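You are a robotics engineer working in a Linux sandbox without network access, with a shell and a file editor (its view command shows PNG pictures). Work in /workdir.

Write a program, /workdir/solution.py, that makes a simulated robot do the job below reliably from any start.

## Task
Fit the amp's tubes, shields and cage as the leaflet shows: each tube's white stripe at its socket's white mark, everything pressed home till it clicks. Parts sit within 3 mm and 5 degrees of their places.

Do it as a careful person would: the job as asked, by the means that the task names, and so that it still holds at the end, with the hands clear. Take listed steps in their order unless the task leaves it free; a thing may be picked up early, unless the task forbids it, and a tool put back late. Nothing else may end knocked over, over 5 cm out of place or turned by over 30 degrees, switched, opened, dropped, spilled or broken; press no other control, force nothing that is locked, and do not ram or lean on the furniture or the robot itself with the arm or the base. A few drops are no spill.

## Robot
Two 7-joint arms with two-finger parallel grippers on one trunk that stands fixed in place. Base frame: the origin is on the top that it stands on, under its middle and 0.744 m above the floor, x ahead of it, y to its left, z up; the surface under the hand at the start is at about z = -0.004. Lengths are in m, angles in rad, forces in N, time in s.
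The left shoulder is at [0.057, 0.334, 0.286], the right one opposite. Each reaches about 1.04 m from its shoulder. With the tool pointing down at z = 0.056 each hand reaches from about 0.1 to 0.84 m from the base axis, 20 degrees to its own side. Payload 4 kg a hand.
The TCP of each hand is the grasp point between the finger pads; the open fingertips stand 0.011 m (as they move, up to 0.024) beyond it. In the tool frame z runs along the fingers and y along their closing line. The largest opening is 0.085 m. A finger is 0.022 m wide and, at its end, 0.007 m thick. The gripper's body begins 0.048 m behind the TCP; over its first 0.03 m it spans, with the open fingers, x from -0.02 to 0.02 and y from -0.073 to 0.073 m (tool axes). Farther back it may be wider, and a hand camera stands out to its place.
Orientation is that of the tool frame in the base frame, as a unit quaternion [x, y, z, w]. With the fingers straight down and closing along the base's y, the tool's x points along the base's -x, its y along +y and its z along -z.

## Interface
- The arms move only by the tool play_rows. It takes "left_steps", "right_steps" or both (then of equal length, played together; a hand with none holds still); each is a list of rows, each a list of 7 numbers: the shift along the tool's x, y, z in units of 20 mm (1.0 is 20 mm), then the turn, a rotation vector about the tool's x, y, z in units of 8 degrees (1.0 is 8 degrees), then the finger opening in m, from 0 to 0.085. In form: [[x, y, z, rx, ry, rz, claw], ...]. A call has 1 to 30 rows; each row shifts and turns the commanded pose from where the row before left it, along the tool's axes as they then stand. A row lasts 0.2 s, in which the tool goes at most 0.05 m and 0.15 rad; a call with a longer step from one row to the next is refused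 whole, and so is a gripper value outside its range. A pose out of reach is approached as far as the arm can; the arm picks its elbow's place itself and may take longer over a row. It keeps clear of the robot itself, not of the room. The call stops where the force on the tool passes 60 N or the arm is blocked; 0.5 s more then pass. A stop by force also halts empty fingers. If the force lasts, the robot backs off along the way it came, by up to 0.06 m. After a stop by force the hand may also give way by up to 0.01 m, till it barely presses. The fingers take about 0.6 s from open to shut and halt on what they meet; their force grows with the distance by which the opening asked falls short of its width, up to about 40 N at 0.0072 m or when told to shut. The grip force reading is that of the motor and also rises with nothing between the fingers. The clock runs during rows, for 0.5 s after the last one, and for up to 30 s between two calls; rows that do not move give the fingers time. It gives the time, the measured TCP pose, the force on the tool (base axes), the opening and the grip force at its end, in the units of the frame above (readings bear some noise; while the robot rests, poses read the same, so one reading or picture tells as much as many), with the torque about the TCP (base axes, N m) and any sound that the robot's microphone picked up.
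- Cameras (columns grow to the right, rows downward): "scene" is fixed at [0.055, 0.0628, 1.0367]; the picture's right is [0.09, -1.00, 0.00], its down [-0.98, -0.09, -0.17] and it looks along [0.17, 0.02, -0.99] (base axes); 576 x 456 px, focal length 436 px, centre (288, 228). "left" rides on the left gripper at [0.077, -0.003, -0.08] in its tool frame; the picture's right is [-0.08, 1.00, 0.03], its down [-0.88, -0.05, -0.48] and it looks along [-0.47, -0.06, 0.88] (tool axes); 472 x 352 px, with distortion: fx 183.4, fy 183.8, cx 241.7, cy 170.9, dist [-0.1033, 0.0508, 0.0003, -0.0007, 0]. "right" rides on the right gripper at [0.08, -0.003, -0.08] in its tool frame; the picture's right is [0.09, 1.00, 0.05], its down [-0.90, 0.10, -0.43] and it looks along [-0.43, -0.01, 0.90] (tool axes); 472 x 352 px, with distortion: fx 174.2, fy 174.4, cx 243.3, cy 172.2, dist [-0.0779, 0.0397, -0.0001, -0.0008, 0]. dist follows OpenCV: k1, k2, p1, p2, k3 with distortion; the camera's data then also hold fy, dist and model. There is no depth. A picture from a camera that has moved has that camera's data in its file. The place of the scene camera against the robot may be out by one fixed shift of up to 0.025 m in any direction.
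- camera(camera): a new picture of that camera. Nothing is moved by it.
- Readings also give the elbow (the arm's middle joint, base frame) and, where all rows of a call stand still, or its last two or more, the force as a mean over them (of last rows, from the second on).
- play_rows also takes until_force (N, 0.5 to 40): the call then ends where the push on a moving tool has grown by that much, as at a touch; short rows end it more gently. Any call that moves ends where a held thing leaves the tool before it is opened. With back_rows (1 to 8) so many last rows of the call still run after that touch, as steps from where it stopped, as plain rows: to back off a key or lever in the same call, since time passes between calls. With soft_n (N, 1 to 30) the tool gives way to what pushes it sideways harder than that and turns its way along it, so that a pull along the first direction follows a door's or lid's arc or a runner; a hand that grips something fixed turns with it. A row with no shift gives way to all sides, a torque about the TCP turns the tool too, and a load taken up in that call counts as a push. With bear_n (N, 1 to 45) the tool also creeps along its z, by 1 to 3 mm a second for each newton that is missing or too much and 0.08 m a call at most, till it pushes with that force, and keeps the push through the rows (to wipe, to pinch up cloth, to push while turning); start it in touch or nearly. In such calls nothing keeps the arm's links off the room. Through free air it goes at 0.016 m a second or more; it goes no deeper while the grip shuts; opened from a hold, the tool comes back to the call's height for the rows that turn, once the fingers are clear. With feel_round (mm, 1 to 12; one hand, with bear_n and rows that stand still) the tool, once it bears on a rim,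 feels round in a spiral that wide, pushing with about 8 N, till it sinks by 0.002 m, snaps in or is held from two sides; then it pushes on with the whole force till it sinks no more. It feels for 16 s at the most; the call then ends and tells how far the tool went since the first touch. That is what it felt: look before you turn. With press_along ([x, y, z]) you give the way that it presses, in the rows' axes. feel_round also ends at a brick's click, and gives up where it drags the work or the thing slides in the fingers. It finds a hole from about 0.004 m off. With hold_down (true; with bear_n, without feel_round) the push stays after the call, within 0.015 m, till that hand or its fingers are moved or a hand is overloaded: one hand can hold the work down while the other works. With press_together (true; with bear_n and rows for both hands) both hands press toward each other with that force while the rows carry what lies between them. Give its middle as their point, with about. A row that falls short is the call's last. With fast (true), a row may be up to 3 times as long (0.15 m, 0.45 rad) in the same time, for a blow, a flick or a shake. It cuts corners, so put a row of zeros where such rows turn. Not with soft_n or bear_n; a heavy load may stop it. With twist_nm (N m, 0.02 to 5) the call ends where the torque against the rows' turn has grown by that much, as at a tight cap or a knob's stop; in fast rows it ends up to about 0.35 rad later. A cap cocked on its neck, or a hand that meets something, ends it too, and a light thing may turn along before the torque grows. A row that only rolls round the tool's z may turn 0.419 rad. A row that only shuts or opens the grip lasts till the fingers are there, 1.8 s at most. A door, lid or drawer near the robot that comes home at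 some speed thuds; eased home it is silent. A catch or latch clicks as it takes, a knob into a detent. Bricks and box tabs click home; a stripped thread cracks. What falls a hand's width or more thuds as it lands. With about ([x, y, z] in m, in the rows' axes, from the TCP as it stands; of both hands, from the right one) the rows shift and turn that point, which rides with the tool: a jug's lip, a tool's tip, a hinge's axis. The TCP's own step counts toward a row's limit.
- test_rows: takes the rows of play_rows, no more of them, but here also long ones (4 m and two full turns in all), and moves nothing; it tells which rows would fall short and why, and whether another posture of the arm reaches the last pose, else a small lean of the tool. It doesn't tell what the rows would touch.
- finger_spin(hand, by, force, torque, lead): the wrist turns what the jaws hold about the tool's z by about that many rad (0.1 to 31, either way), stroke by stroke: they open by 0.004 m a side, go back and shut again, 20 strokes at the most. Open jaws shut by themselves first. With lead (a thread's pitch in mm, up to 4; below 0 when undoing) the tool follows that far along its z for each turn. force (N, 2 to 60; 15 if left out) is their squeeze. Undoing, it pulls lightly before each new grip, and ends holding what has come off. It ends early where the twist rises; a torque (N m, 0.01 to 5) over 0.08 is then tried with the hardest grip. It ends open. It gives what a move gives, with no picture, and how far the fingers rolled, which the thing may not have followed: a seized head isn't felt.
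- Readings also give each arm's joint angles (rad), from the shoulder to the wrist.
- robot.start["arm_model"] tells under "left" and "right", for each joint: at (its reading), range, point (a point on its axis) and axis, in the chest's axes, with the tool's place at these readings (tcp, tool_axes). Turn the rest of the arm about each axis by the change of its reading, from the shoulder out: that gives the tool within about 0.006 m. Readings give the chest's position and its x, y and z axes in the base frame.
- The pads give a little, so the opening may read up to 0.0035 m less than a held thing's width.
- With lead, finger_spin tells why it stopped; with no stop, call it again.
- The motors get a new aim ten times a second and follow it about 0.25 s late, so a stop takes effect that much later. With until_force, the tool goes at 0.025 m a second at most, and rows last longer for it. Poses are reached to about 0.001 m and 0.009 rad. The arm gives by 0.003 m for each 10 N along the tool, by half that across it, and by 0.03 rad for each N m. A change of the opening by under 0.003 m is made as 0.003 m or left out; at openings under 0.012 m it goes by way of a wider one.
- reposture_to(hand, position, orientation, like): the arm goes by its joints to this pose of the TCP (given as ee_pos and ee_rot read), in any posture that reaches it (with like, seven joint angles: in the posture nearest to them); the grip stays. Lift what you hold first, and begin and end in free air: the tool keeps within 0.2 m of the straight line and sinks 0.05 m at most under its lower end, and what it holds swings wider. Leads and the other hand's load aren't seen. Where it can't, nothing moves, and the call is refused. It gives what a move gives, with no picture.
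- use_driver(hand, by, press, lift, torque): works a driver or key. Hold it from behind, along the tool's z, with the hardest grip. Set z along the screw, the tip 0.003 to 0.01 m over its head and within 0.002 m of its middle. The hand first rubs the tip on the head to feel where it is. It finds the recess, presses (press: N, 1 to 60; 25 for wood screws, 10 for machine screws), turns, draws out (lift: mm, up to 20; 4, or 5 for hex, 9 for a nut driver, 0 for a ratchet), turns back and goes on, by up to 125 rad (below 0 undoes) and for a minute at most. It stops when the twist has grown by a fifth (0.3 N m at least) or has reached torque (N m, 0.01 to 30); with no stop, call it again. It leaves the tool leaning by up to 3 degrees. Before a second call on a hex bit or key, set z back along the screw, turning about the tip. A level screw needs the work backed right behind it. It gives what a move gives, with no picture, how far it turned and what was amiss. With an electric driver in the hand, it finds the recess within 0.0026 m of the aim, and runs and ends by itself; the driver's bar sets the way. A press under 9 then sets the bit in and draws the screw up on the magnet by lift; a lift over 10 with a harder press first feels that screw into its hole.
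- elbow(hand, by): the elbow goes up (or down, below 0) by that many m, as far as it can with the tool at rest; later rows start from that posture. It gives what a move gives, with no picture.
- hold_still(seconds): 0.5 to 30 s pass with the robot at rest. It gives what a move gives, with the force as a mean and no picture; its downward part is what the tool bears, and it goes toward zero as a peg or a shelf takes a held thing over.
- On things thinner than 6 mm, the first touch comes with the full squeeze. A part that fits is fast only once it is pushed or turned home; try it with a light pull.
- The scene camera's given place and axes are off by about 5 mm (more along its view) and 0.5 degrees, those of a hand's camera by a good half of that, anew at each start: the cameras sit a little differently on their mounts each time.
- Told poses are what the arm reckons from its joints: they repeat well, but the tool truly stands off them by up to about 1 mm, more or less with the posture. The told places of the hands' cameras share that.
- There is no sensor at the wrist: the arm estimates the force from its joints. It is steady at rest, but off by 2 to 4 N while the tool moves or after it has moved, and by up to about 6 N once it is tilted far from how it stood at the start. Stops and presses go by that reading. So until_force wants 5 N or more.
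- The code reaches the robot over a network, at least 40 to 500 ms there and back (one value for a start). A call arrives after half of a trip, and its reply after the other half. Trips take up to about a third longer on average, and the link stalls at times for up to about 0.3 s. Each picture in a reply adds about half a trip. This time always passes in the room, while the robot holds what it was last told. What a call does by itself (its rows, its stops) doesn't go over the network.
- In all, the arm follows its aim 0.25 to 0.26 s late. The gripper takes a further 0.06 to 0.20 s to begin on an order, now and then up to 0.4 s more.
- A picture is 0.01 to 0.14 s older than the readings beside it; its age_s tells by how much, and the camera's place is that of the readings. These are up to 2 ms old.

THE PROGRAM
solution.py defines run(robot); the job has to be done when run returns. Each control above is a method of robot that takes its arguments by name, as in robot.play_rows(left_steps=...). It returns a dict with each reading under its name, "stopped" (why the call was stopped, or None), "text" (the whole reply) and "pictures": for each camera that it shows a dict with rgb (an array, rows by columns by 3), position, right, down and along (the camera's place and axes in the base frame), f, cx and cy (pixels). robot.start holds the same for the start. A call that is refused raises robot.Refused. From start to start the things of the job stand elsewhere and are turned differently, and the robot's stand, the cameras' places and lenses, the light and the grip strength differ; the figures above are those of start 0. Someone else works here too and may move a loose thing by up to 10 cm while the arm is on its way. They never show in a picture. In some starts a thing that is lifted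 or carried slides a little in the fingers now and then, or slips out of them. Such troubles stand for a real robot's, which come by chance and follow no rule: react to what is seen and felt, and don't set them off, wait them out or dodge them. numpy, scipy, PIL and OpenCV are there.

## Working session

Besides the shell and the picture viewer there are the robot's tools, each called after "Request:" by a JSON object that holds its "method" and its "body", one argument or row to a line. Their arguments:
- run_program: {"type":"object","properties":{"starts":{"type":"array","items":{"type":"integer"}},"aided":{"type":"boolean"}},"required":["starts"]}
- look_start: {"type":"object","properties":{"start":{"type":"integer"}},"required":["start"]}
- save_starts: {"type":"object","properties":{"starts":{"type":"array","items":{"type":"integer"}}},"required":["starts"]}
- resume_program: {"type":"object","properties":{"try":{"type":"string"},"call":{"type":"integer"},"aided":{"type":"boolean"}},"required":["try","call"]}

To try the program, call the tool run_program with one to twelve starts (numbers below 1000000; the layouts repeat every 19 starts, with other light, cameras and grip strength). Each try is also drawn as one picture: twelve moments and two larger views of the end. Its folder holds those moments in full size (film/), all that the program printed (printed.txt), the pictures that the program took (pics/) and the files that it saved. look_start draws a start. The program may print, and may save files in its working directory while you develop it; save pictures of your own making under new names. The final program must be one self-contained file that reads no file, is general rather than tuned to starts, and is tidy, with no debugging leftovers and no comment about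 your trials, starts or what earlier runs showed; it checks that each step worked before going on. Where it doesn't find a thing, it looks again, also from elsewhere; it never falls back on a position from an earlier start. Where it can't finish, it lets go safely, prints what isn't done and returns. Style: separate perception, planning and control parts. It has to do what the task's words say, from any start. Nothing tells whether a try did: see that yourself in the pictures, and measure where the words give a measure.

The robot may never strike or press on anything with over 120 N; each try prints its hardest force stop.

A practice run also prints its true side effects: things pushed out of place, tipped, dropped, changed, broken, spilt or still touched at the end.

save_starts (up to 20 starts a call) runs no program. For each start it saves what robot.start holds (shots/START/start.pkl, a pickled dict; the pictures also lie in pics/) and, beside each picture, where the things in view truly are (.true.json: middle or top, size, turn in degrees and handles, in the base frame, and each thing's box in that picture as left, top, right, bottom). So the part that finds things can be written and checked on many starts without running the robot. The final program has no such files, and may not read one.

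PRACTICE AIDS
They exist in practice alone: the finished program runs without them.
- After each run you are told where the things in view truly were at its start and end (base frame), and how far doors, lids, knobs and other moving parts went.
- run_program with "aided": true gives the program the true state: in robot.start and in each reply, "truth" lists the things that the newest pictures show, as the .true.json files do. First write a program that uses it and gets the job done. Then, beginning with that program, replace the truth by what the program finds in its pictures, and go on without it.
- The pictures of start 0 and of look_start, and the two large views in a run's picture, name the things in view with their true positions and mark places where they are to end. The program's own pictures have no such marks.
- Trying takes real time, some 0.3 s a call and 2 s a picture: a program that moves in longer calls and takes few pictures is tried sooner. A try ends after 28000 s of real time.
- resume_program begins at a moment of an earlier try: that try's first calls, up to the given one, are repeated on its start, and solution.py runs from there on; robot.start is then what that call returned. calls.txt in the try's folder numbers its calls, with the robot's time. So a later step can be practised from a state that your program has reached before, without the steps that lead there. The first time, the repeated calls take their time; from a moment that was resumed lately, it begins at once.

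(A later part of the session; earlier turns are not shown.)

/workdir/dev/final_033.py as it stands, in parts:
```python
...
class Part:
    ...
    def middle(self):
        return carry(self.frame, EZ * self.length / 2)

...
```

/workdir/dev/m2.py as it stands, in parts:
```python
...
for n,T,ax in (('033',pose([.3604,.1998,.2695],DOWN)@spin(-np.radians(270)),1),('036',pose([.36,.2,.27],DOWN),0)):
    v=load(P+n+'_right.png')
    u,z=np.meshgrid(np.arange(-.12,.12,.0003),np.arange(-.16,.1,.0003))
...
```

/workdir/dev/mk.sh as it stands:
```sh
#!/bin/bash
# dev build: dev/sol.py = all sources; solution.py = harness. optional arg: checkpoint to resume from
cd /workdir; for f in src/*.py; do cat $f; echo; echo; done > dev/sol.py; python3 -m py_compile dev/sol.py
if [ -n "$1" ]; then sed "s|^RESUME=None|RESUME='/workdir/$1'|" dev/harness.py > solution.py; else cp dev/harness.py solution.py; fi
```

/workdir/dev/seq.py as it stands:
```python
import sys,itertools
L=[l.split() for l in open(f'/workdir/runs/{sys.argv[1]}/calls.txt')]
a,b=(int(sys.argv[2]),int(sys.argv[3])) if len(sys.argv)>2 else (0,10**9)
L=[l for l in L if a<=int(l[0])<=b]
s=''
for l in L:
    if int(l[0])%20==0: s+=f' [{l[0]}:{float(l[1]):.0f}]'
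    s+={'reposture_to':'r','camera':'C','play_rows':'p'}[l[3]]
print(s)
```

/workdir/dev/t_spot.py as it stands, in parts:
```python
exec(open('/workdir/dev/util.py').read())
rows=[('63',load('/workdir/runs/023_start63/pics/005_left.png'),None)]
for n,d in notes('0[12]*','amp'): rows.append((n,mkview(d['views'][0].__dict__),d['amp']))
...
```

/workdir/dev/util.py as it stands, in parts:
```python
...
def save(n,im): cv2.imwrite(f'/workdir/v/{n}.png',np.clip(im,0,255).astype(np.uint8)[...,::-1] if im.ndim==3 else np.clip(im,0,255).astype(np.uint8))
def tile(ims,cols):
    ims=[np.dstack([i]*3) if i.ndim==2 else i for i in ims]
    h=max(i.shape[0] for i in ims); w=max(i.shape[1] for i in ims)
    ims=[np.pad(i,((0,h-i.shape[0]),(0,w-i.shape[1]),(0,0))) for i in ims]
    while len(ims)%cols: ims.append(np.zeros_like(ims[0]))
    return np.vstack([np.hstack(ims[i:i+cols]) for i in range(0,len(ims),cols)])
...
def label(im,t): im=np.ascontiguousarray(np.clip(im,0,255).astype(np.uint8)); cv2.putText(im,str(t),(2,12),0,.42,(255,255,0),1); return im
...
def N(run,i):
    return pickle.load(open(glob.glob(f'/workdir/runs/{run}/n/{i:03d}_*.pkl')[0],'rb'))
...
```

Request:
{"method": "resume_program", "body": {
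  "try": "033_start80",
  "call": 1069,
  "aided": true
}}

```text
start 80: the program ran to its end; ended at 2444 s after 38 calls; force stops 0; side effects: amp shield b was dropped, not set down; picture: runs/034_start80/film.png
truly, at the start (base frame, m): preamp tube middle [0.224, 0.274, 0.012], turned -111.0 degrees; preamp tube middle [0.534, 0.214, 0.012], turned 101.0 degrees; power tube middle [0.42, 0.165, 0.013], turned 68.0 degrees; rectifier tube middle [0.289, 0.221, 0.056], turned -160.0 degrees; tube shield middle [0.104, -0.105, 0.016], turned -74.0 degrees; tube shield middle [0.112, -0.221, 0.016], turned 95.0 degrees; tube cage middle [0.336, -0.278, 0.024], turned 51.0 degrees; amp chassis middle [0.348, -0.033, 0.061], turned -95.0 degrees; tube holder middle [0.319, 0.219, 0.008], turned -94.0 degrees; leaflet middle [0.554, -0.071, 0.129], turned -95.0 degrees; gold volume knob middle [0.402, 0.286, 0.005], turned -63.0 degrees; black tone knob middle [0.476, 0.333, 0.005], turned -123.0 degrees; black tone knob middle [0.347, 0.364, 0.005], turned -92.0 degrees; soapbar pickup middle [0.451, 0.422, 0.012], turned -13.0 degrees; gold volume knob middle [0.296, 0.393, 0.005], turned -104.0 degrees; soapbar pickup middle [0.362, 0.46, 0.012], turned 4.0 degrees
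truly, at the end (base frame, m): preamp tube middle [0.325, 0.014, 0.096], turned -95.0 degrees; preamp tube middle [0.331, 0.076, 0.096], turned -95.0 degrees; power tube middle [0.317, -0.065, 0.106], turned -96.0 degrees; rectifier tube middle [0.312, -0.125, 0.109], turned -96.0 degrees; tube shield middle [0.331, 0.076, 0.098], turned 145.0 degrees; tube shield middle [0.202, -0.194, 0.035], turned -77.0 degrees; tube cage middle [0.336, -0.278, 0.024], turned 51.0 degrees; amp chassis middle [0.348, -0.033, 0.061], turned -95.0 degrees; leaflet middle [0.554, -0.071, 0.129], turned -95.0 degrees; tube holder middle [0.302, 0.213, 0.008], turned -84.0 degrees; gold volume knob middle [0.402, 0.286, 0.005], turned -63.0 degrees; black tone knob middle [0.347, 0.364, 0.005], turned -92.0 degrees; black tone knob middle [0.476, 0.333, 0.005], turned -123.0 degrees; gold volume knob middle [0.296, 0.393, 0.005], turned -104.0 degrees
start [0.3258, 0.011, 0.1558] [0.5, 0.2, 2.0] None None [([0.331, 0.076, 0.098], 0), ([0.202, -0.194, 0.035], 0)]
lower [0.326, 0.0109, 0.1558] [1.0, 0.0, 1.2] None stopped in row 3 (left hand): the force  [([0.331, 0.076, 0.098], 0), ([0.202, -0.194, 0.035], 0)]
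still [0.3259, 0.0109, 0.1558] [1.1, -0.1, 1.1] None None [([0.331, 0.076, 0.098], 0), ([0.202, -0.194, 0.035], 0)]
push [0.3259, 0.0109, 0.1557] [0.9, 0.4, 3.1] None None [([0.331, 0.076, 0.098], 0), ([0.202, -0.194, 0.035], 0)]
push [0.3259, 0.0109, 0.1557] [0.5, 1.3, 7.8] None None [([0.331, 0.076, 0.098], 0), ([0.202, -0.194, 0.035], 0)]
push [0.3259, 0.0109, 0.1557] [0.2, 1.8, 10.2] None None [([0.331, 0.076, 0.098], 0), ([0.202, -0.194, 0.035], 0)]
push [0.3259, 0.0109, 0.1556] [0.0, 2.9, 14.5] None None [([0.331, 0.076, 0.098], 0), ([0.202, -0.194, 0.035], 0)]
push [0.3259, 0.0109, 0.1556] [-0.3, 3.5, 16.8] None None [([0.331, 0.076, 0.098], 0), ([0.202, -0.194, 0.035], 0)]
push [0.3259, 0.0109, 0.1556] [-0.5, 4.3, 21.3] None None [([0.331, 0.076, 0.098], 0), ([0.202, -0.194, 0.035], 0)]
push [0.3259, 0.011, 0.1555] [-0.7, 4.8, 23.4] None None [([0.331, 0.076, 0.098], 0), ([0.202, -0.194, 0.035], 0)]
ease [0.326, 0.0111, 0.1556] [0.1, 2.5, 12.4] None None [([0.331, 0.076, 0.098], 0), ([0.202, -0.194, 0.035], 0)]
open [0.3259, 0.0111, 0.1557] [0.6, -0.2, 0.4] None None [([0.331, 0.076, 0.098], 0), ([0.202, -0.194, 0.035], 0)]
up [0.3256, 0.0112, 0.2104] [-0.6, -0.4, 1.0] None None [([0.331, 0.076, 0.098], 0), ([0.202, -0.194, 0.035], 0)]
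```

```bash
cd /workdir; dev/mk.sh; python3 - <<'EOF'
exec(open('/workdir/dev/util.py').read())
import re
rows=[]
for f in sorted(glob.glob('/workdir/runs/0[23]*_start*/log.txt')):
    run=f.split('/')[3]
    if int(run[:3])<24: continue
    last=None;low=None
    for l in open(f):
        w=l.split()
        if len(w)<6: continue
        if w[5]=='lower': low=re.search(r'height=(\S+)',l).group(1),'click=True' in l
        if w[5]=='pressed': last=re.search(r'pushes=(\[.*?\])',l).group(1)
        if w[5]=='verify' and last:
            try: k=N(run,int(w[0]))
            except Exception as e: continue
            if 'truth' not in k: continue
            p=k['part']; key=p.kind.name.split()[0]
            c=[t for t in k['truth'] if key in t['name']]
            ch=[t for t in k['truth'] if 'chassis' in t['name']]
            if not c: continue
            t=min(c,key=lambda t:np.linalg.norm(np.array(t['centre'])-p.middle))
            rows.append((p.kind.name,run,round((t['centre'][2]-p.middle[2])*1000,1),low,max(map(float,last[1:-1].split()))))
            last=None
for kind in set(r[0] for r in rows):
    a=[r for r in rows if r[0]==kind]
    print(kind,len(a),'soft',[ (r[2]) for r in a if r[4]<10],'firm',np.percentile([r[2] for r in a if r[4]>=10],[0,10,50,90,100]))
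EOF
```

```text
preamp tube 46 soft [np.float64(0.7), np.float64(0.7), np.float64(-0.2), np.float64(-0.2), np.float64(-0.4), np.float64(-0.4)] firm [-0.6  -0.6   0.2   0.92  1.5 ]
power tube 22 soft [np.float64(0.8), np.float64(0.1)] firm [-0.5  -0.41  0.    1.02  1.3 ]
shield 30 soft [np.float64(0.9), np.float64(1.7), np.float64(1.7), np.float64(1.2), np.float64(1.5), np.float64(1.5)] firm [0.  0.  0.9 1.5 2.2]
rectifier 20 soft [np.float64(0.4), np.float64(-0.6), np.float64(0.6), np.float64(0.7), np.float64(-0.7)] firm [-0.8  -0.68  0.1   0.74  0.9 ]
cage 13 soft [np.float64(0.9), np.float64(-0.1), np.float64(1.2)] firm [0.4  0.67 1.   1.85 2.3 ]
```

```bash
cd /workdir && for f in runs/02[4-9]_start*/log.txt runs/03[0-2]_start*/log.txt; do echo -n "$(echo $f | cut -d/ -f2) "; grep -B4 "verify shield" $f | grep -e ' lower ' -e pressed -e 'verify shield' | python3 -c "
import sys,re
s=''
for l in sys.stdin:
    if ' lower ' in l: s+=' h%.1f%s'%(1000*float(re.search(r'height=(\S+)',l).group(1)),'!' if 'click=True' in l else '')
    elif 'pressed' in l: s+=' F%s o%.1f'%(re.search(r'pushes=\[(.*?)\]',l).group(1).split()[-1],1000*float(re.search(r'over=(\S+)',l).group(1))-2.5)
    else: s+=' z'+','.join(z for z in re.findall(r', (\S+)\],',l.split('TRUTH')[-1]) if float(z)>.075)+' |'
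print(s)"; done | cut -c1-150
```

```text
025_start42 
025_start43  h-0.1 F16. o-1.3 z0.094 |
025_start45 
025_start50 
025_start55  h0.5 F27. o-4.4 z0.092 | h1.2 F34. o-0.5 z0.092,0.092 |
025_start57  h4.2 F19. o2.9 z0.092 |
025_start59  h75.7! F-1. o75.7 z0.09 |
025_start60 
025_start62  h0.4 F30. o-1.2 z0.094 |
025_start63 
025_start65 
025_start68 
026_start59 
027_start59 
028_start1 
028_start2 
028_start3 
028_start4 
028_start5 
028_start59 
029_start1 
029_start3 
029_start4 
030_start39  h4.5! F-5. o4.5 z0.101 | h1.1! F-0. o1.1 z0.101,0.101 |
030_start42  h3.5 F38. o2.1 z0.098 | h0.3 F34. o-0.9 z0.098,0.098 |
030_start44  F22. o3.8 z0.105 | h2.7 F20. o0.3 z0.105,0.105 |
030_start55  F34. o2.2 z0.092 | h2.0 F29. o0.0 z0.092,0.092 |
030_start56  F31. o3.9 z0.102 | h4.7 F34. o1.5 z0.102,0.102 |
030_start58  h0.7 F18. o-0.4 z0.101 | h2.8 F18. o1.1 z0.101,0.101 |
030_start62  h1.2 F34. o-0.4 z0.094 | h-0.0 F28. o-1.1 z0.094,0.094 |
030_start64  h-0.0 F11. o-1.5 z0.096 | h-0.4 F12. o-1.5 z0.096,0.096 |
030_start65  h4.7 F11. o3.5 z0.093 | h0.9 F12. o-0.6 z0.093,0.093 |
030_start66  h1.5! F0. o1.5 z0.1 | h-0.3 F11. o-1.6 z0.1,0.1 |
030_start67  h0.1! F-1. o0.1 z0.095 | h1.4! F1. o1.4 z0.095,0.095 |
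030_start68  h-0.2 F31. o-1.3 z0.1 | h-0.0 F20. o-1.1 z0.1,0.1 |
031_start66 
032_start66 
```

```bash
cd /workdir && cat > dev/pics.py <<'EOF'
import sys
exec(open('/workdir/dev/util.py').read())
run,a,b=sys.argv[1],int(sys.argv[2]),int(sys.argv[3]); w=int(sys.argv[4]) if len(sys.argv)>4 else 236
n=lambda p:int(os.path.basename(p).split('_')[0])
fs=[f for f in sorted(glob.glob(f'/workdir/runs/{run}/pics/*.png'),key=n) if a<=n(f)<=b]
save('a',tile([label(cv2.resize(cv2.imread(f)[:,:,::-1],(w,w*352//472),interpolation=cv2.INTER_AREA)*1.5,os.path.basename(f)[:-4]) for f in fs],1900//w))
print(len(fs))
EOF
python3 dev/seq.py 033_start71 900 1500; ls runs/033_start71/pics/*.png | xargs -n1 basename | sort -n | tail -110 | sed 's/_left.png/L/;s/_right.png/R/' | tr '\n' ' '
```

```text
 [900:2002]ppppppppppppppppCppr [920:2030]rprrrCrCrCrprrrCpCpC [940:2077]pCrCpCpCrrrrCrrrCCpp [960:2129]Cppppppppppppppppppp [980:2152]pppppppppppppppppppp [1000:2175]pppppppppppppppCpprr [1020:2203]prrrCrCrCrprrrrrCpCp [1040:2253]CpCpCrCpCrrrrCrrrCCp [1060:2300]pCpppppppppppppppppp [1080:2322]pppppppppppppppppppp [1100:2345]ppppppppppppppppCppr [1120:2374]rprrrrCrCrCrprrrCpCp [1140:2422]CpCrCpCpCrrrrrCrrrrC [1160:2473]CppCpppppppppppppppp [1180:2500]pppppppppppppppppppp [1200:2522]ppppppppppppppppppCp [1220:2547]prrrprrCrCrCrprrrCpC [1240:2596]pCpCrCpCpCrrrrrCrrCC [1260:2637]ppCppppppppppppppppp [1280:2663]pppppppppppppppppppp [1300:2686]pppppppppppppppppCpp [1320:2712]rrprrrpppprCrCrrCrCp [1340:2778]rCppppprrrCrCrCrprrr [1360:2826]CpCpCpCpCrCpCrrrrrCr [1380:2875]rrCCppCppppppppppppp [1400:2900]pppppppprrprprCrCrCp [1420:2940]rp
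830R 831L 834L 850R 852R 854R 856R 858R 860R 862R 868L 880R 883R 884L 886L 887R 900R 902L 904L 906L 908L 910L 912L 918L 921L 922R 925R 981R 990L 992L 994L 1002R 1004L 1006L 1008L 1010L 1012L 1014L 1019L 1023L 1024R 1027R 1083R 1092L 1094L 1096L 1105R 1107L 1109L 1111L 1113L 1115L 1117L 1122L 1126L 1127R 1131R 1186R 1196L 1198L 1200L 1206R 1208L 1211L 1213L 1215L 1217L 1219L 1225L 1230L 1231R 1234R 1289R 1299L 1301L 1303L 1309R 1311L 1313L 1315L 1317L 1319L 1321L 1327L 1330L 1331R 1334R 1390R 1404R 1406R 1409R 1411R 1414R 1423L 1425L 1427L 1433R 1436L 1438L 1440L 1442L 1444L 1446L 1452L 1456L 1457R 1460R 1488R 1490R 1492R 
```

```bash
cd /workdir && python3 dev/pics.py 033_start71 850 994 270
```

```text
28
```

View /workdir/v/a.png

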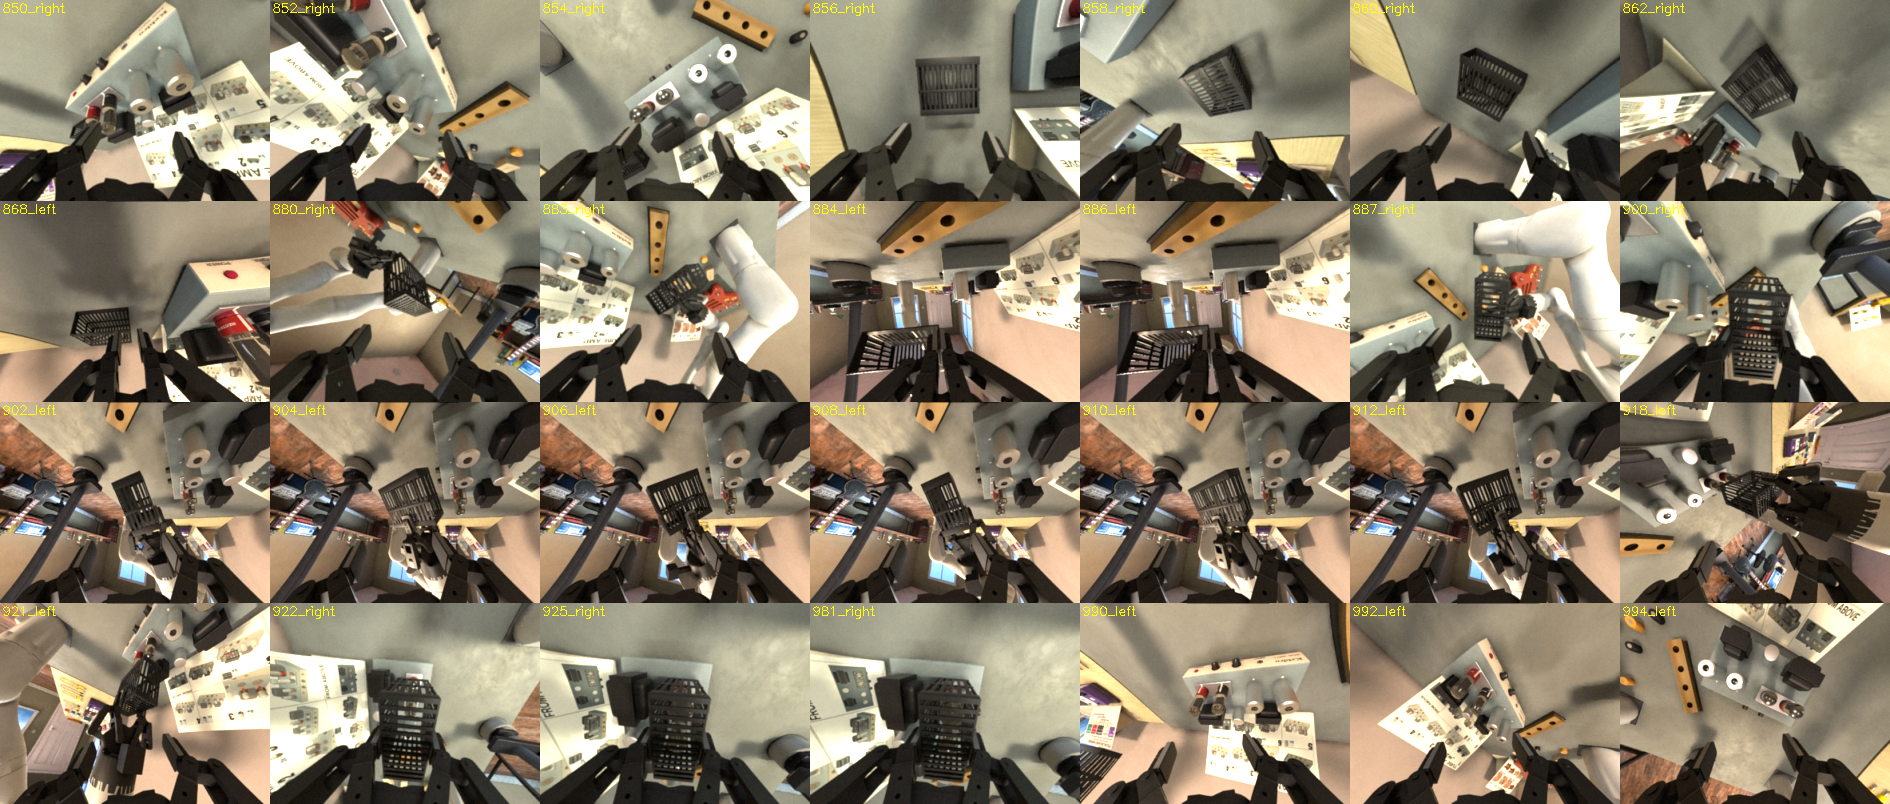

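```bash
cd /workdir && for f in runs/0[12]*_start*/log.txt runs/03[0-2]_start*/log.txt; do python3 - $f <<'EOF'
import sys,re
s='';on=False
for l in open(sys.argv[1]):
    w=l.split()
    if len(w)>6 and w[5]=='hold': on=w[6]=='cage'
    if not on: continue
    try:
        if w[5]=='lower': s+=' h%.1f%s'%(1000*float(re.search(r'height=(\S+)',l).group(1)),'!' if 'click=True' in l else '')
        elif w[5]=='pressed': s+=' F%s o%.1f%s'%(re.search(r'pushes=\[(.*?)\]',l).group(1).split()[-1],1000*float(re.search(r'over=(\S+)',l).group(1))-2.5,'!' if 'click=True' in l else '')
    except Exception: pass
if s: print(sys.argv[1].split('/')[1],s[:200])
EOF
done
```

```text
020_start0  h5.1 h8.4 h7.9 h5.4 h5.5 h4.5 h5.0 h7.9 h4.7 h8.3 h7.8 h4.6 h5.3 h8.4 h5.6 h5.5 h8.6 h5.9 h8.7 h5.7 h9.6 h5.5 h5.3 h8.9 h5.7 h9.1 h5.7 h8.9 h8.7
020_start5  h4.0 h7.5 h7.6 h7.7 h4.5 h3.9 h3.9 h3.9 h7.3 h4.1 h7.7 h4.1 h7.7 h3.9 h4.2 h4.3 h8.1 h4.2 h7.7 h7.6 h4.0 h3.5
021_start39  h1.8 F23. o-5.3!
021_start40  h1.0! F-2. o1.0!
021_start41  h1.6 F3. o0.8!
021_start44  h6.7 h3.6 F23. o-3.6 F33. o4.0!
021_start46  h2.7 F17. o1.4!
021_start47  h4.7 h4.8 h5.0 h4.9 h4.7 h4.7 h4.7 h4.9 h5.0 h5.4 h8.7 h5.2 F20. o3.2!
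021_start48  h3.1! F-2. o3.1!
021_start49  h0.8! F-5. o0.8!
021_start51  h6.8 h7.3 h7.2 h6.1 h3.1 F37. o1.9!
021_start52  h5.7 h8.9 h8.9 h8.8 h9.4 h8.4 h8.6 h8.7 h8.5 h8.7 h8.5 h8.7 h9.1 h5.7 h9.2 h5.2 F16. o4.0!
021_start53  h2.4 F27. o1.2!
021_start54  h3.7 h7.0 h3.6 F36. o2.7!
022_start53  h2.6 F10. o2.3 F30. o3.6!
023_start55  h2.5 F32. o0.2!
023_start56  h2.5 F10. o1.0!
023_start57  h2.6 F29. o1.3!
023_start58  h5.0 h5.2 h5.2 h5.1 h5.0 h5.3 h5.5 h5.3 h5.5 h8.8 h5.3 F16. o3.9!
023_start61  h3.8 h7.4 h4.1 F20. o2.7!
023_start62  h2.0 F3. o0.8!
023_start64  h6.7 h6.8 h2.8 F15. o1.7!
023_start66  h16.7 h16.6 h20.5 h16.9 h20.4 h16.9 h16.5 h16.8 h20.5 h16.7 h19.0 h17.3 h21.5 h21.7 h21.4 h21.6 h21.3 h23.8 h2.4 F18. o1.2!
023_start67  h21.3 h21.4 h21.2 h21.0 h19.4 h19.4 h19.6 h19.2 h18.9 h23.8 h23.4 h18.3 h22.6 h22.7 h19.6 h19.1 h19.1 h19.2 h9.8 h5.2! F-2. o5.2!
023_start68  h2.8 F30. o1.4!
023_start69  h3.1 F34. o2.0!
025_start55  h2.0 F35. o-0.5!
030_start39  h5.0 h4.1 h5.2 h1.6 F25. o-2.1!
030_start42  h2.1 F28. o0.3!
030_start44  h2.4 F22. o-2.9 F34. o3.8!
030_start55  h1.7 F30. o0.2!
030_start56  h2.5 F8. o1.2!
030_start58  h4.8 h4.9 h1.2 F18. o-0.3!
030_start62  h1.0! F-3. o1.0!
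030_start64  h2.9 F19. o1.7!
030_start65  h1.7 F16. o0.7!
030_start66  h1.5 F46. o-1.7 h2.2 F22. o1.2!
030_start67  h5.0 h4.4 h5.1 h4.3 h1.3 F6. o-0.1!
030_start68  h2.6 F27. o1.5!
```

```bash
cd /workdir && python3 dev/seq.py 033_start76 560 3600 | fold -w 200; ls runs/033_start76/film
```

```text
 [560:1420]pCrCpCrCpCrCpCrCrrrr [580:1469]CrCCppCpppppppprprpr [600:1520]CrrCrCrrrCrrrCrCrCpr [620:1576]CpppppprrrCrrrCCrCCp [640:1616]pppppprprrrCpCpCpCpC [660:1653]pCpCrrrrrCrrCCppCppp [680:1696]ppr
prrprCrrCrCrrCrrC [700:1766]rCrCrprrCpppppprrrpp [720:1810]rCrCrrCrrCrrCrCrCrCr [740:1857]rCrrCrCrCrrCrCrrrCrr [760:1894]rCrrCrCrCrCrrCrrCrCr [780:1929]CrCrrCrCrCrprrCppppp [800:2003]prrrCrrrCCrrCCppp
ppp [820:2054]prprrpprrprCrCrrCrrC [840:2100]rrCrCrrCrCrrCrrCrCrC [860:2141]rrCrCrrCrCrrCrCrCrCr [880:2184]rCrrCrCrCrrrCrCrCrrC [900:2238]rrCrCrCrCrrrrrrCrCrr [920:2287]CrrCrrCrCrCrCrrCrCrC [940:2336]
rCrCrCrCrCprprrCrCrr [960:2403]CrrCrrCrCrCrCrCrCrCr [980:2450]CrrrCrCrrCrCrrCrCrCr [1000:2498]rCrrCrrCrCrCrrrCrCrr [1020:2560]rCrCprprCrCrrCrrCrrC [1040:2614]rCrrCrCrrCrrCrCrCrrC [1060:2651]rCrrrCrrCr
rCrCrCrCrr [1080:2683]CrrCrCrCrrCrrCrCrrCr [1100:2741]rCrCrCrCrrCrCrCrCrrr [1120:2786]rCrCrCrCrrCrCrCrCrCr [1140:2832]CrCrCprprrCrCrrCrrCr [1160:2904]rCrCrrCrrCrrCrCrCrrr [1180:2941]CrCrrCrrCrrCrCrCrC
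rr [1200:2987]CrrCrCrCrrCrCrrCrrrC [1220:3051]prrCppppppprrprCrCrC [1240:3111]rCrrCrCrCrCrCrrCrCrC [1260:3157]rrrCrCrrCrrCrrrCrCrr [1280:3210]CrrCrrCrCrCrCrrrCrrr [1300:3270]CrrrCrrCprrCpppppprr [1320
:3347]CrrCrrCrrCprrrCppppp [1340:3401]prrrrCrrCCrCCppppppp [1360:3458]rprrrCpCpCpCpCpCpCrr [1380:3498]rrrCrCCppCppppprprrp [1400:3542]rCrCrCrrCrCrCrCprCpp [1420:3596]pppprCrCrCrCprCppppp [1440:3646]pr
CrCrCrCprCpppppprC [1460:3708]rCrCrCprCpppppprCrCr [1480:3756]CrCprCppppppprprCrCr [1500:3808]rCrrCrCrCrCrCrrCrrCr [1520:3839]CrrCrrCrCrrrCrrrCrrC [1540:3879]rCrCrCrrCrrCrCrCrCrC [1560:3926]rCrCprCppp
ppprCrCrCr [1580:3978]CrprrrrrrrpprCrCrrCr [1600:4025]rCrrCrCrrCrCrrCrrCrC [1620:4065]rCrrCrCrrCrCrrrCrCrC [1640:4105]rCrrCrrCrCrCrCrCrCrC [1660:4156]rprrrrrrrpprCrCrrCrC [1680:4201]rrCrCrCrCrrCrrCrCr
Cr [1700:4246]rCrCrrrCrrCrrrCrCrCr [1720:4285]CrrCrrCrCrCrCrCrCrCr [1740:4338]prrrrrrpprCrCrrCrrCr [1760:4385]rCrCrCrCrrCrrCrCrCrr [1780:4425]CrCrrCrrCrrrCrCrCrCr [1800:4461]rCrrCrCrCrCrCrCrCprC [1820
:4518]pppppprCrCrCrCprCppp [1840:4573]ppprCrCrCrCprCpppppp [1860:4628]rCrCrCrCprCpppppprCr [1880:4681]CrCrCprCppppppprprCr [1900:4733]CrrCrrCrrCrCrCrrCrrC [1920:4774]rCrCrrCrCrrCrCrrCrCr [1940:4817]Cr
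CrrCrCrCrCrCrCrCrC [1960:4876]prCpppppprCrCrCrCprC [1980:4930]pppppprCrCrCrCprCppp [2000:4982]ppprCrCrCrCprCpppppp [2020:5039]rCrCrCrCprCppppppprp [2040:5093]rrCrCrCrrCrrCrCrCrCr [2060:5142]rCrrCrCrCr
rCrCrrrCrr [2080:5175]CrrrCrCrCrCrrCrrCrCr [2100:5212]CrCrCrCrCprCpppppprC [2120:5276]rCrCrCprCpppppprCrCr [2140:5331]CrCprCpppppprCrCrCrC [2160:5392]prCpppppprCrCrCrCprC [2180:5446]ppppppprprrCrCrrCr
rC [2200:5493]rrCrCrrCrrCrrCrCrCrC [2220:5539]rrrCrCrrCrCrrCrCrCrC [2240:5579]rrCrrCrCrCrCrCrCrCpr [2260:5631]CpppppprCrCrCrCprCpp [2280:5687]pppprCrCrCrCprCppppp [2300:5740]prCrCrCrCprCpppppprC [2320
:5797]rCrCrCprCppppppprprr [2340:5854]CrCrrCrrCrCrrCrCrCrC [2360:5901]rCrrCrCrrrCrrCrCrCrC [2380:5944]rrCrrCrCrCrCrCrCrCpr [2400:5994]CpppppprCrCrCrCprCpp [2420:6050]pppprCrCrCrCprCppppp [2440:6107]pr
CrCrCrCprCpppppprC [2460:6158]rCrCrCprCppppppprprC [2480:6219]rCrrCrrCrrCrCrrCrrCr [2500:6270]rCrrCrCrCrrCrCrrrCrr [2520:6306]rCrrrCrCrCrCrrCrrCrC [2540:6342]rCrCrCrCrCprCppppppr [2560:6401]CrCrCrCprC
pppppprCrC [2580:6460]rCrCprCpppppprCrCrCr [2600:6514]CprCpppppprCrCrCrCpr [2620:6570]CppppppprprrCrCrrCrr [2640:6614]CrrCrCrrCrrCrrCrCrCr [2660:6659]CrrCrCrrCrCrrCrCrCrC [2680:6702]rrCrrCrCrCrCrCrCrC
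pr [2700:6753]CpppppprCrCrCrCprCpp [2720:6808]pppprCrCrCrCprCppppp [2740:6859]prCrCrCrCprCpppppprC [2760:6918]rCrCrCprCppppppprprC [2780:6980]rCrCrrCrrCrCrCrCrCrC [2800:7027]rCrCrrCrCrrrCrrCrrrC [2820
:7068]rCrCrCrrCrrCrCrCrCrC [2840:7114]rCrCprCpppppprCrCrCr [2860:7172]CprCpppppprCrCrCrCpr [2880:7236]CpppppprCrCrCrCprCpp [2900:7287]pppprCrCrCrCprCppppp [2920:7348]pprprCrCrrCrrCrrCrCr [2940:7402]Cr
rCrrrCrrCrCrCrrrCr [2960:7442]CrrrCrCrrCrCrCrCrrCr [2980:7475]rCrCrCrCrCrCrCprCppp [3000:7532]ppprCrCrCrCprCpppppp [3020:7590]rCrCrCrCprCpppppprCr [3040:7643]CrCrCprCpppppprCrCrC [3060:7708]rCprCppppp
pprprrCrCr [3080:7753]rCrrCrCrCrCrCrCrCrrC [3100:7803]rCrrCrrCrCrCrCrCrCrC [3120:7836]rCrCrCrCrCprCppppppr [3140:7896]CrCrCrCprCpppppprCrC [3160:7961]rCrCprCpppppprCrCrCr [3180:8020]CrprrrrrrrpprrCrCr
rC [3200:8066]rrCrrCrCrCrCrrCrrCrC [3220:8119]rCrrCrCrrrCrrrCrrCrC [3240:8161]rrCrCrrCrrCrCrCrCrCr [3260:8206]CrCprCpppppprCrCrCrC [3280:8268]rprrCpppppprrrrrCrrC [3300:8322]CrrCCppppppprrprrCpC [3320
:8366]pCpCrprprprCrCrrCrrC [3340:8411]rrCrCrrCrCrrCrrCrCrC [3360:8450]rrCrCrrCrCrrCrCrCrCr [3380:8492]rCrrCrCrCrrrCrCrCprr [3400:8555]CpppppprrrrrCrCCrCCp [3420:8600]pppppprprrrCpCpCpCpC [3440:8643]rC
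pCrrrrrCrrCCppCppp [3460:8680]pppppppCpppppppppppp [3480:8706]ppprprprCrCrCprp
00_0s.png
01_124s.png
02_389s.png
03_962s.png
04_1482s.png
05_2252s.png
06_3084s.png
07_4002s.png
08_4919s.png
09_6054s.png
10_7439s.png
11_8749s.png
```

View /workdir/runs/033_start76/film.png

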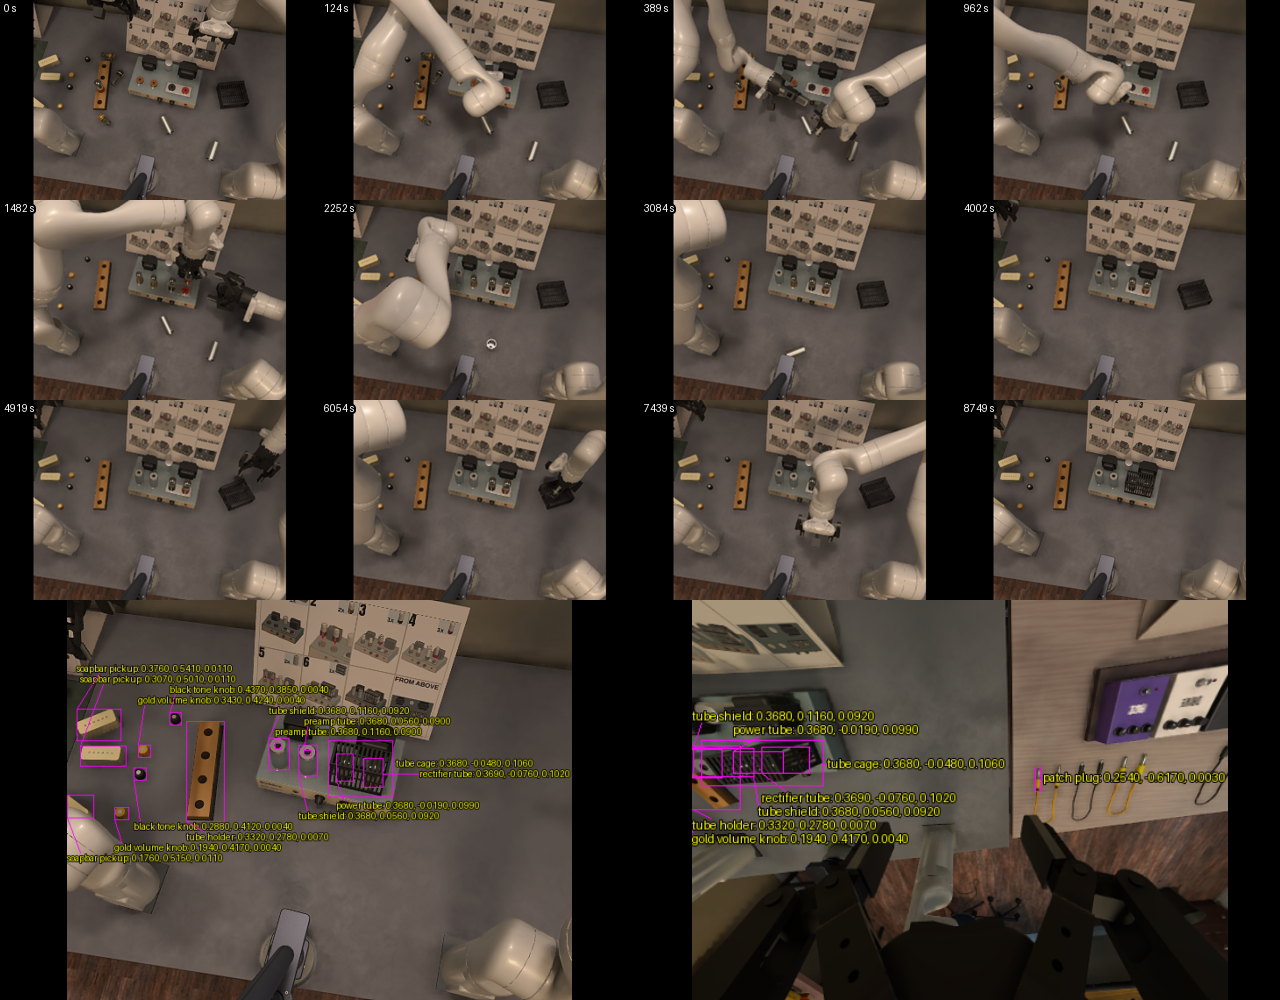

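```bash
cd /workdir && sed -n 1412,1480p runs/033_start76/calls.txt | awk '{printf "%s:%s%s ", $1,$2,substr($4,1,1)}'; echo; ls runs/033_start76/pics/*.png | xargs -n1 basename | sort -n | awk -F_ '$1>1440 && $1<1580' | sed 's/_left.png/L/;s/_right.png/R/' | tr '\n' ' '; grep -h -B1 "shove  what=cage" runs/0[23]*/log.txt | cut -d' ' -f6- | cut -c1-200 | head -40
```

```text
1412:3575.2c 1413:3582.7r 1414:3583.1c 1415:3586.7p 1416:3590.2r 1417:3590.5c 1418:3592.7p 1419:3595.3p 1420:3596.5p 1421:3600.5p 1422:3602.4p 1423:3604.6p 1424:3607.6r 1425:3607.9c 1426:3611.5r 1427:3611.9c 1428:3617.6r 1429:3618.1c 1430:3626.0r 1431:3626.4c 1432:3629.6p 1433:3631.9r 1434:3632.3c 1435:3634.4p 1436:3637.1p 1437:3638.2p 1438:3642.3p 1439:3644.1p 1440:3646.2p 1441:3650.1r 1442:3650.5c 1443:3655.6r 1444:3655.9c 1445:3662.8r 1446:3663.1c 1447:3674.9r 1448:3675.2c 1449:3678.3p 1450:3686.7r 1451:3687.1c 1452:3689.4p 1453:3692.1p 1454:3693.1p 1455:3697.2p 1456:3699.1p 1457:3701.1p 1458:3703.9r 1459:3704.3c 1460:3707.9r 1461:3708.3c 1462:3714.2r 1463:3714.6c 1464:3722.5r 1465:3722.9c 1466:3726.0p 1467:3728.4r 1468:3729.0c 1469:3731.1p 1470:3733.7p 1471:3734.8p 1472:3738.9p 1473:3740.8p 1474:3742.9p 1475:3745.7r 1476:3746.1c 1477:3749.7r 1478:3750.1c 1479:3756.1r 1480:3756.4c 
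1442R 1444R 1446R 1448R 1450R 1456R 1458R 1459L 1462L 1474L 1476L 1478L 1481R 1483R 1485R 1487R 1490R 1499R 1501R 1503R 1505R 1508R 1516R 1518R 1520R 1522R 1525R 1533R 1535R 1537R 1539R 1542R 1550R 1552R 1554R 1556R 1559R 1571L 1573L 1576L 1579L touch  stopped=stopped in row 9 (right hand): the force on the tool changed by as much as was asked; the commanded pose now lies on the row's line, as far along as the tool got height=-0.0003784 force
shove  what=cage plan=[0.     0.     0.5236] stopped=None force=[0.6 1.7 4.7] went=[ 0.0014  0.0008 -0.0002]
--
touch  stopped=stopped in row 9 (right hand): the force on the tool changed by as much as was asked; the commanded pose now lies on the row's line, as far along as the tool got height=-0.0004764 force
shove  what=cage plan=[-0.0451 -0.0217  0.    ] stopped=None force=[1.6 3.3 5.2] went=[-0.0428 -0.0206  0.    ]
--
touch  stopped=stopped in row 9 (right hand): the force on the tool changed by as much as was asked; the commanded pose now lies on the row's line, as far along as the tool got height=0.001433 force=[
shove  what=cage plan=[-0.0067 -0.0134  0.    ] stopped=None force=[ 0.7 -0.3  8.3] went=[-0.005  -0.0117  0.    ]
--
touch  stopped=stopped in row 10 (right hand): the force on the tool changed by as much as was asked; the commanded pose now lies on the row's line, as far along as the tool got height=-0.002439 force
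shove  what=cage plan=[-0.0087  0.0122  0.    ] stopped=None force=[ 3.1 -2.8  8.2] went=[-0.0077  0.0117  0.    ]
--
touch  stopped=stopped in row 10 (right hand): the force on the tool changed by as much as was asked; the commanded pose now lies on the row's line, as far along as the tool got height=-0.001861 force
shove  what=cage plan=[-0.      0.     -0.5236] stopped=None force=[ 0.3 -0.8  7.2] went=[ 0.0006 -0.0007 -0.0002]
--
touch  stopped=stopped in row 9 (right hand): the force on the tool changed by as much as was asked; the commanded pose now lies on the row's line, as far along as the tool got height=2.085e-05 force=
shove  what=cage plan=[-0.0186 -0.0464  0.    ] stopped=None force=[-1.7  1.3  7.5] went=[-0.0188 -0.045  -0.0002]
--
touch  stopped=stopped in row 10 (right hand): the force on the tool changed by as much as was asked; the commanded pose now lies on the row's line, as far along as the tool got height=-0.0004877 forc
shove  what=cage plan=[0.     0.     1.0472] stopped=None force=[-0.6  0.7  9.4] went=[0.0003 0.0006 0.0002]
--
touch  stopped=stopped in row 9 (right hand): the force on the tool changed by as much as was asked; the commanded pose now lies on the row's line, as far along as the tool got height=-0.0001659 force
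shove  what=cage plan=[0.     0.     0.5236] stopped=None force=[-0.1  0.2  9.3] went=[ 0.0011  0.0003 -0.0002]
--
touch  stopped=stopped in row 10 (right hand): the force on the tool changed by as much as was asked; the commanded pose now lies on the row's line, as far along as the tool got height=-0.0004085 forc
shove  what=cage plan=[0.     0.     0.5236] stopped=None force=[-1.4  0.4  9. ] went=[0.001  0.0001 0.0002]
--
touch  stopped=stopped in row 9 (right hand): the force on the tool changed by as much as was asked; the commanded pose now lies on the row's line, as far along as the tool got height=0.0003863 force=
shove  what=cage plan=[0.     0.     0.5236] stopped=None force=[-0.6 -0.1  8.4] went=[ 0.0005  0.0006 -0.0002]
--
touch  stopped=stopped in row 9 (right hand): the force on the tool changed by as much as was asked; the commanded pose now lies on the row's line, as far along as the tool got height=-0.0006503 force
shove  what=cage plan=[-0.045  -0.0218  0.    ] stopped=None force=[1.6 2.  6. ] went=[-0.0432 -0.022   0.    ]
--
touch  stopped=stopped in row 10 (right hand): the force on the tool changed by as much as was asked; the commanded pose now lies on the row's line, as far along as the tool got height=-1.357e-05 forc
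shove  what=cage plan=[-0.0104 -0.0108  0.5236] stopped=None force=[-0.9  0.8  8.4] went=[-0.0101 -0.0098 -0.0002]
--
touch  stopped=stopped in row 10 (right hand): the force on the tool changed by as much as was asked; the commanded pose now lies on the row's line, as far along as the tool got height=-1.95e-05 force
shove  what=cage plan=[-0.0149 -0.0015  0.    ] stopped=None force=[ 1.2 -0.8  8.8] went=[-0.0134 -0.0014 -0.0001]
--
touch  stopped=stopped in row 9 (right hand): the force on the tool changed by as much as was asked; the commanded pose now lies on the row's line, as far along as the tool got height=-0.0008317 force
```

```bash
cd /workdir && python3 dev/pics.py 033_start76 1481 1559 315
```

```text
25
```

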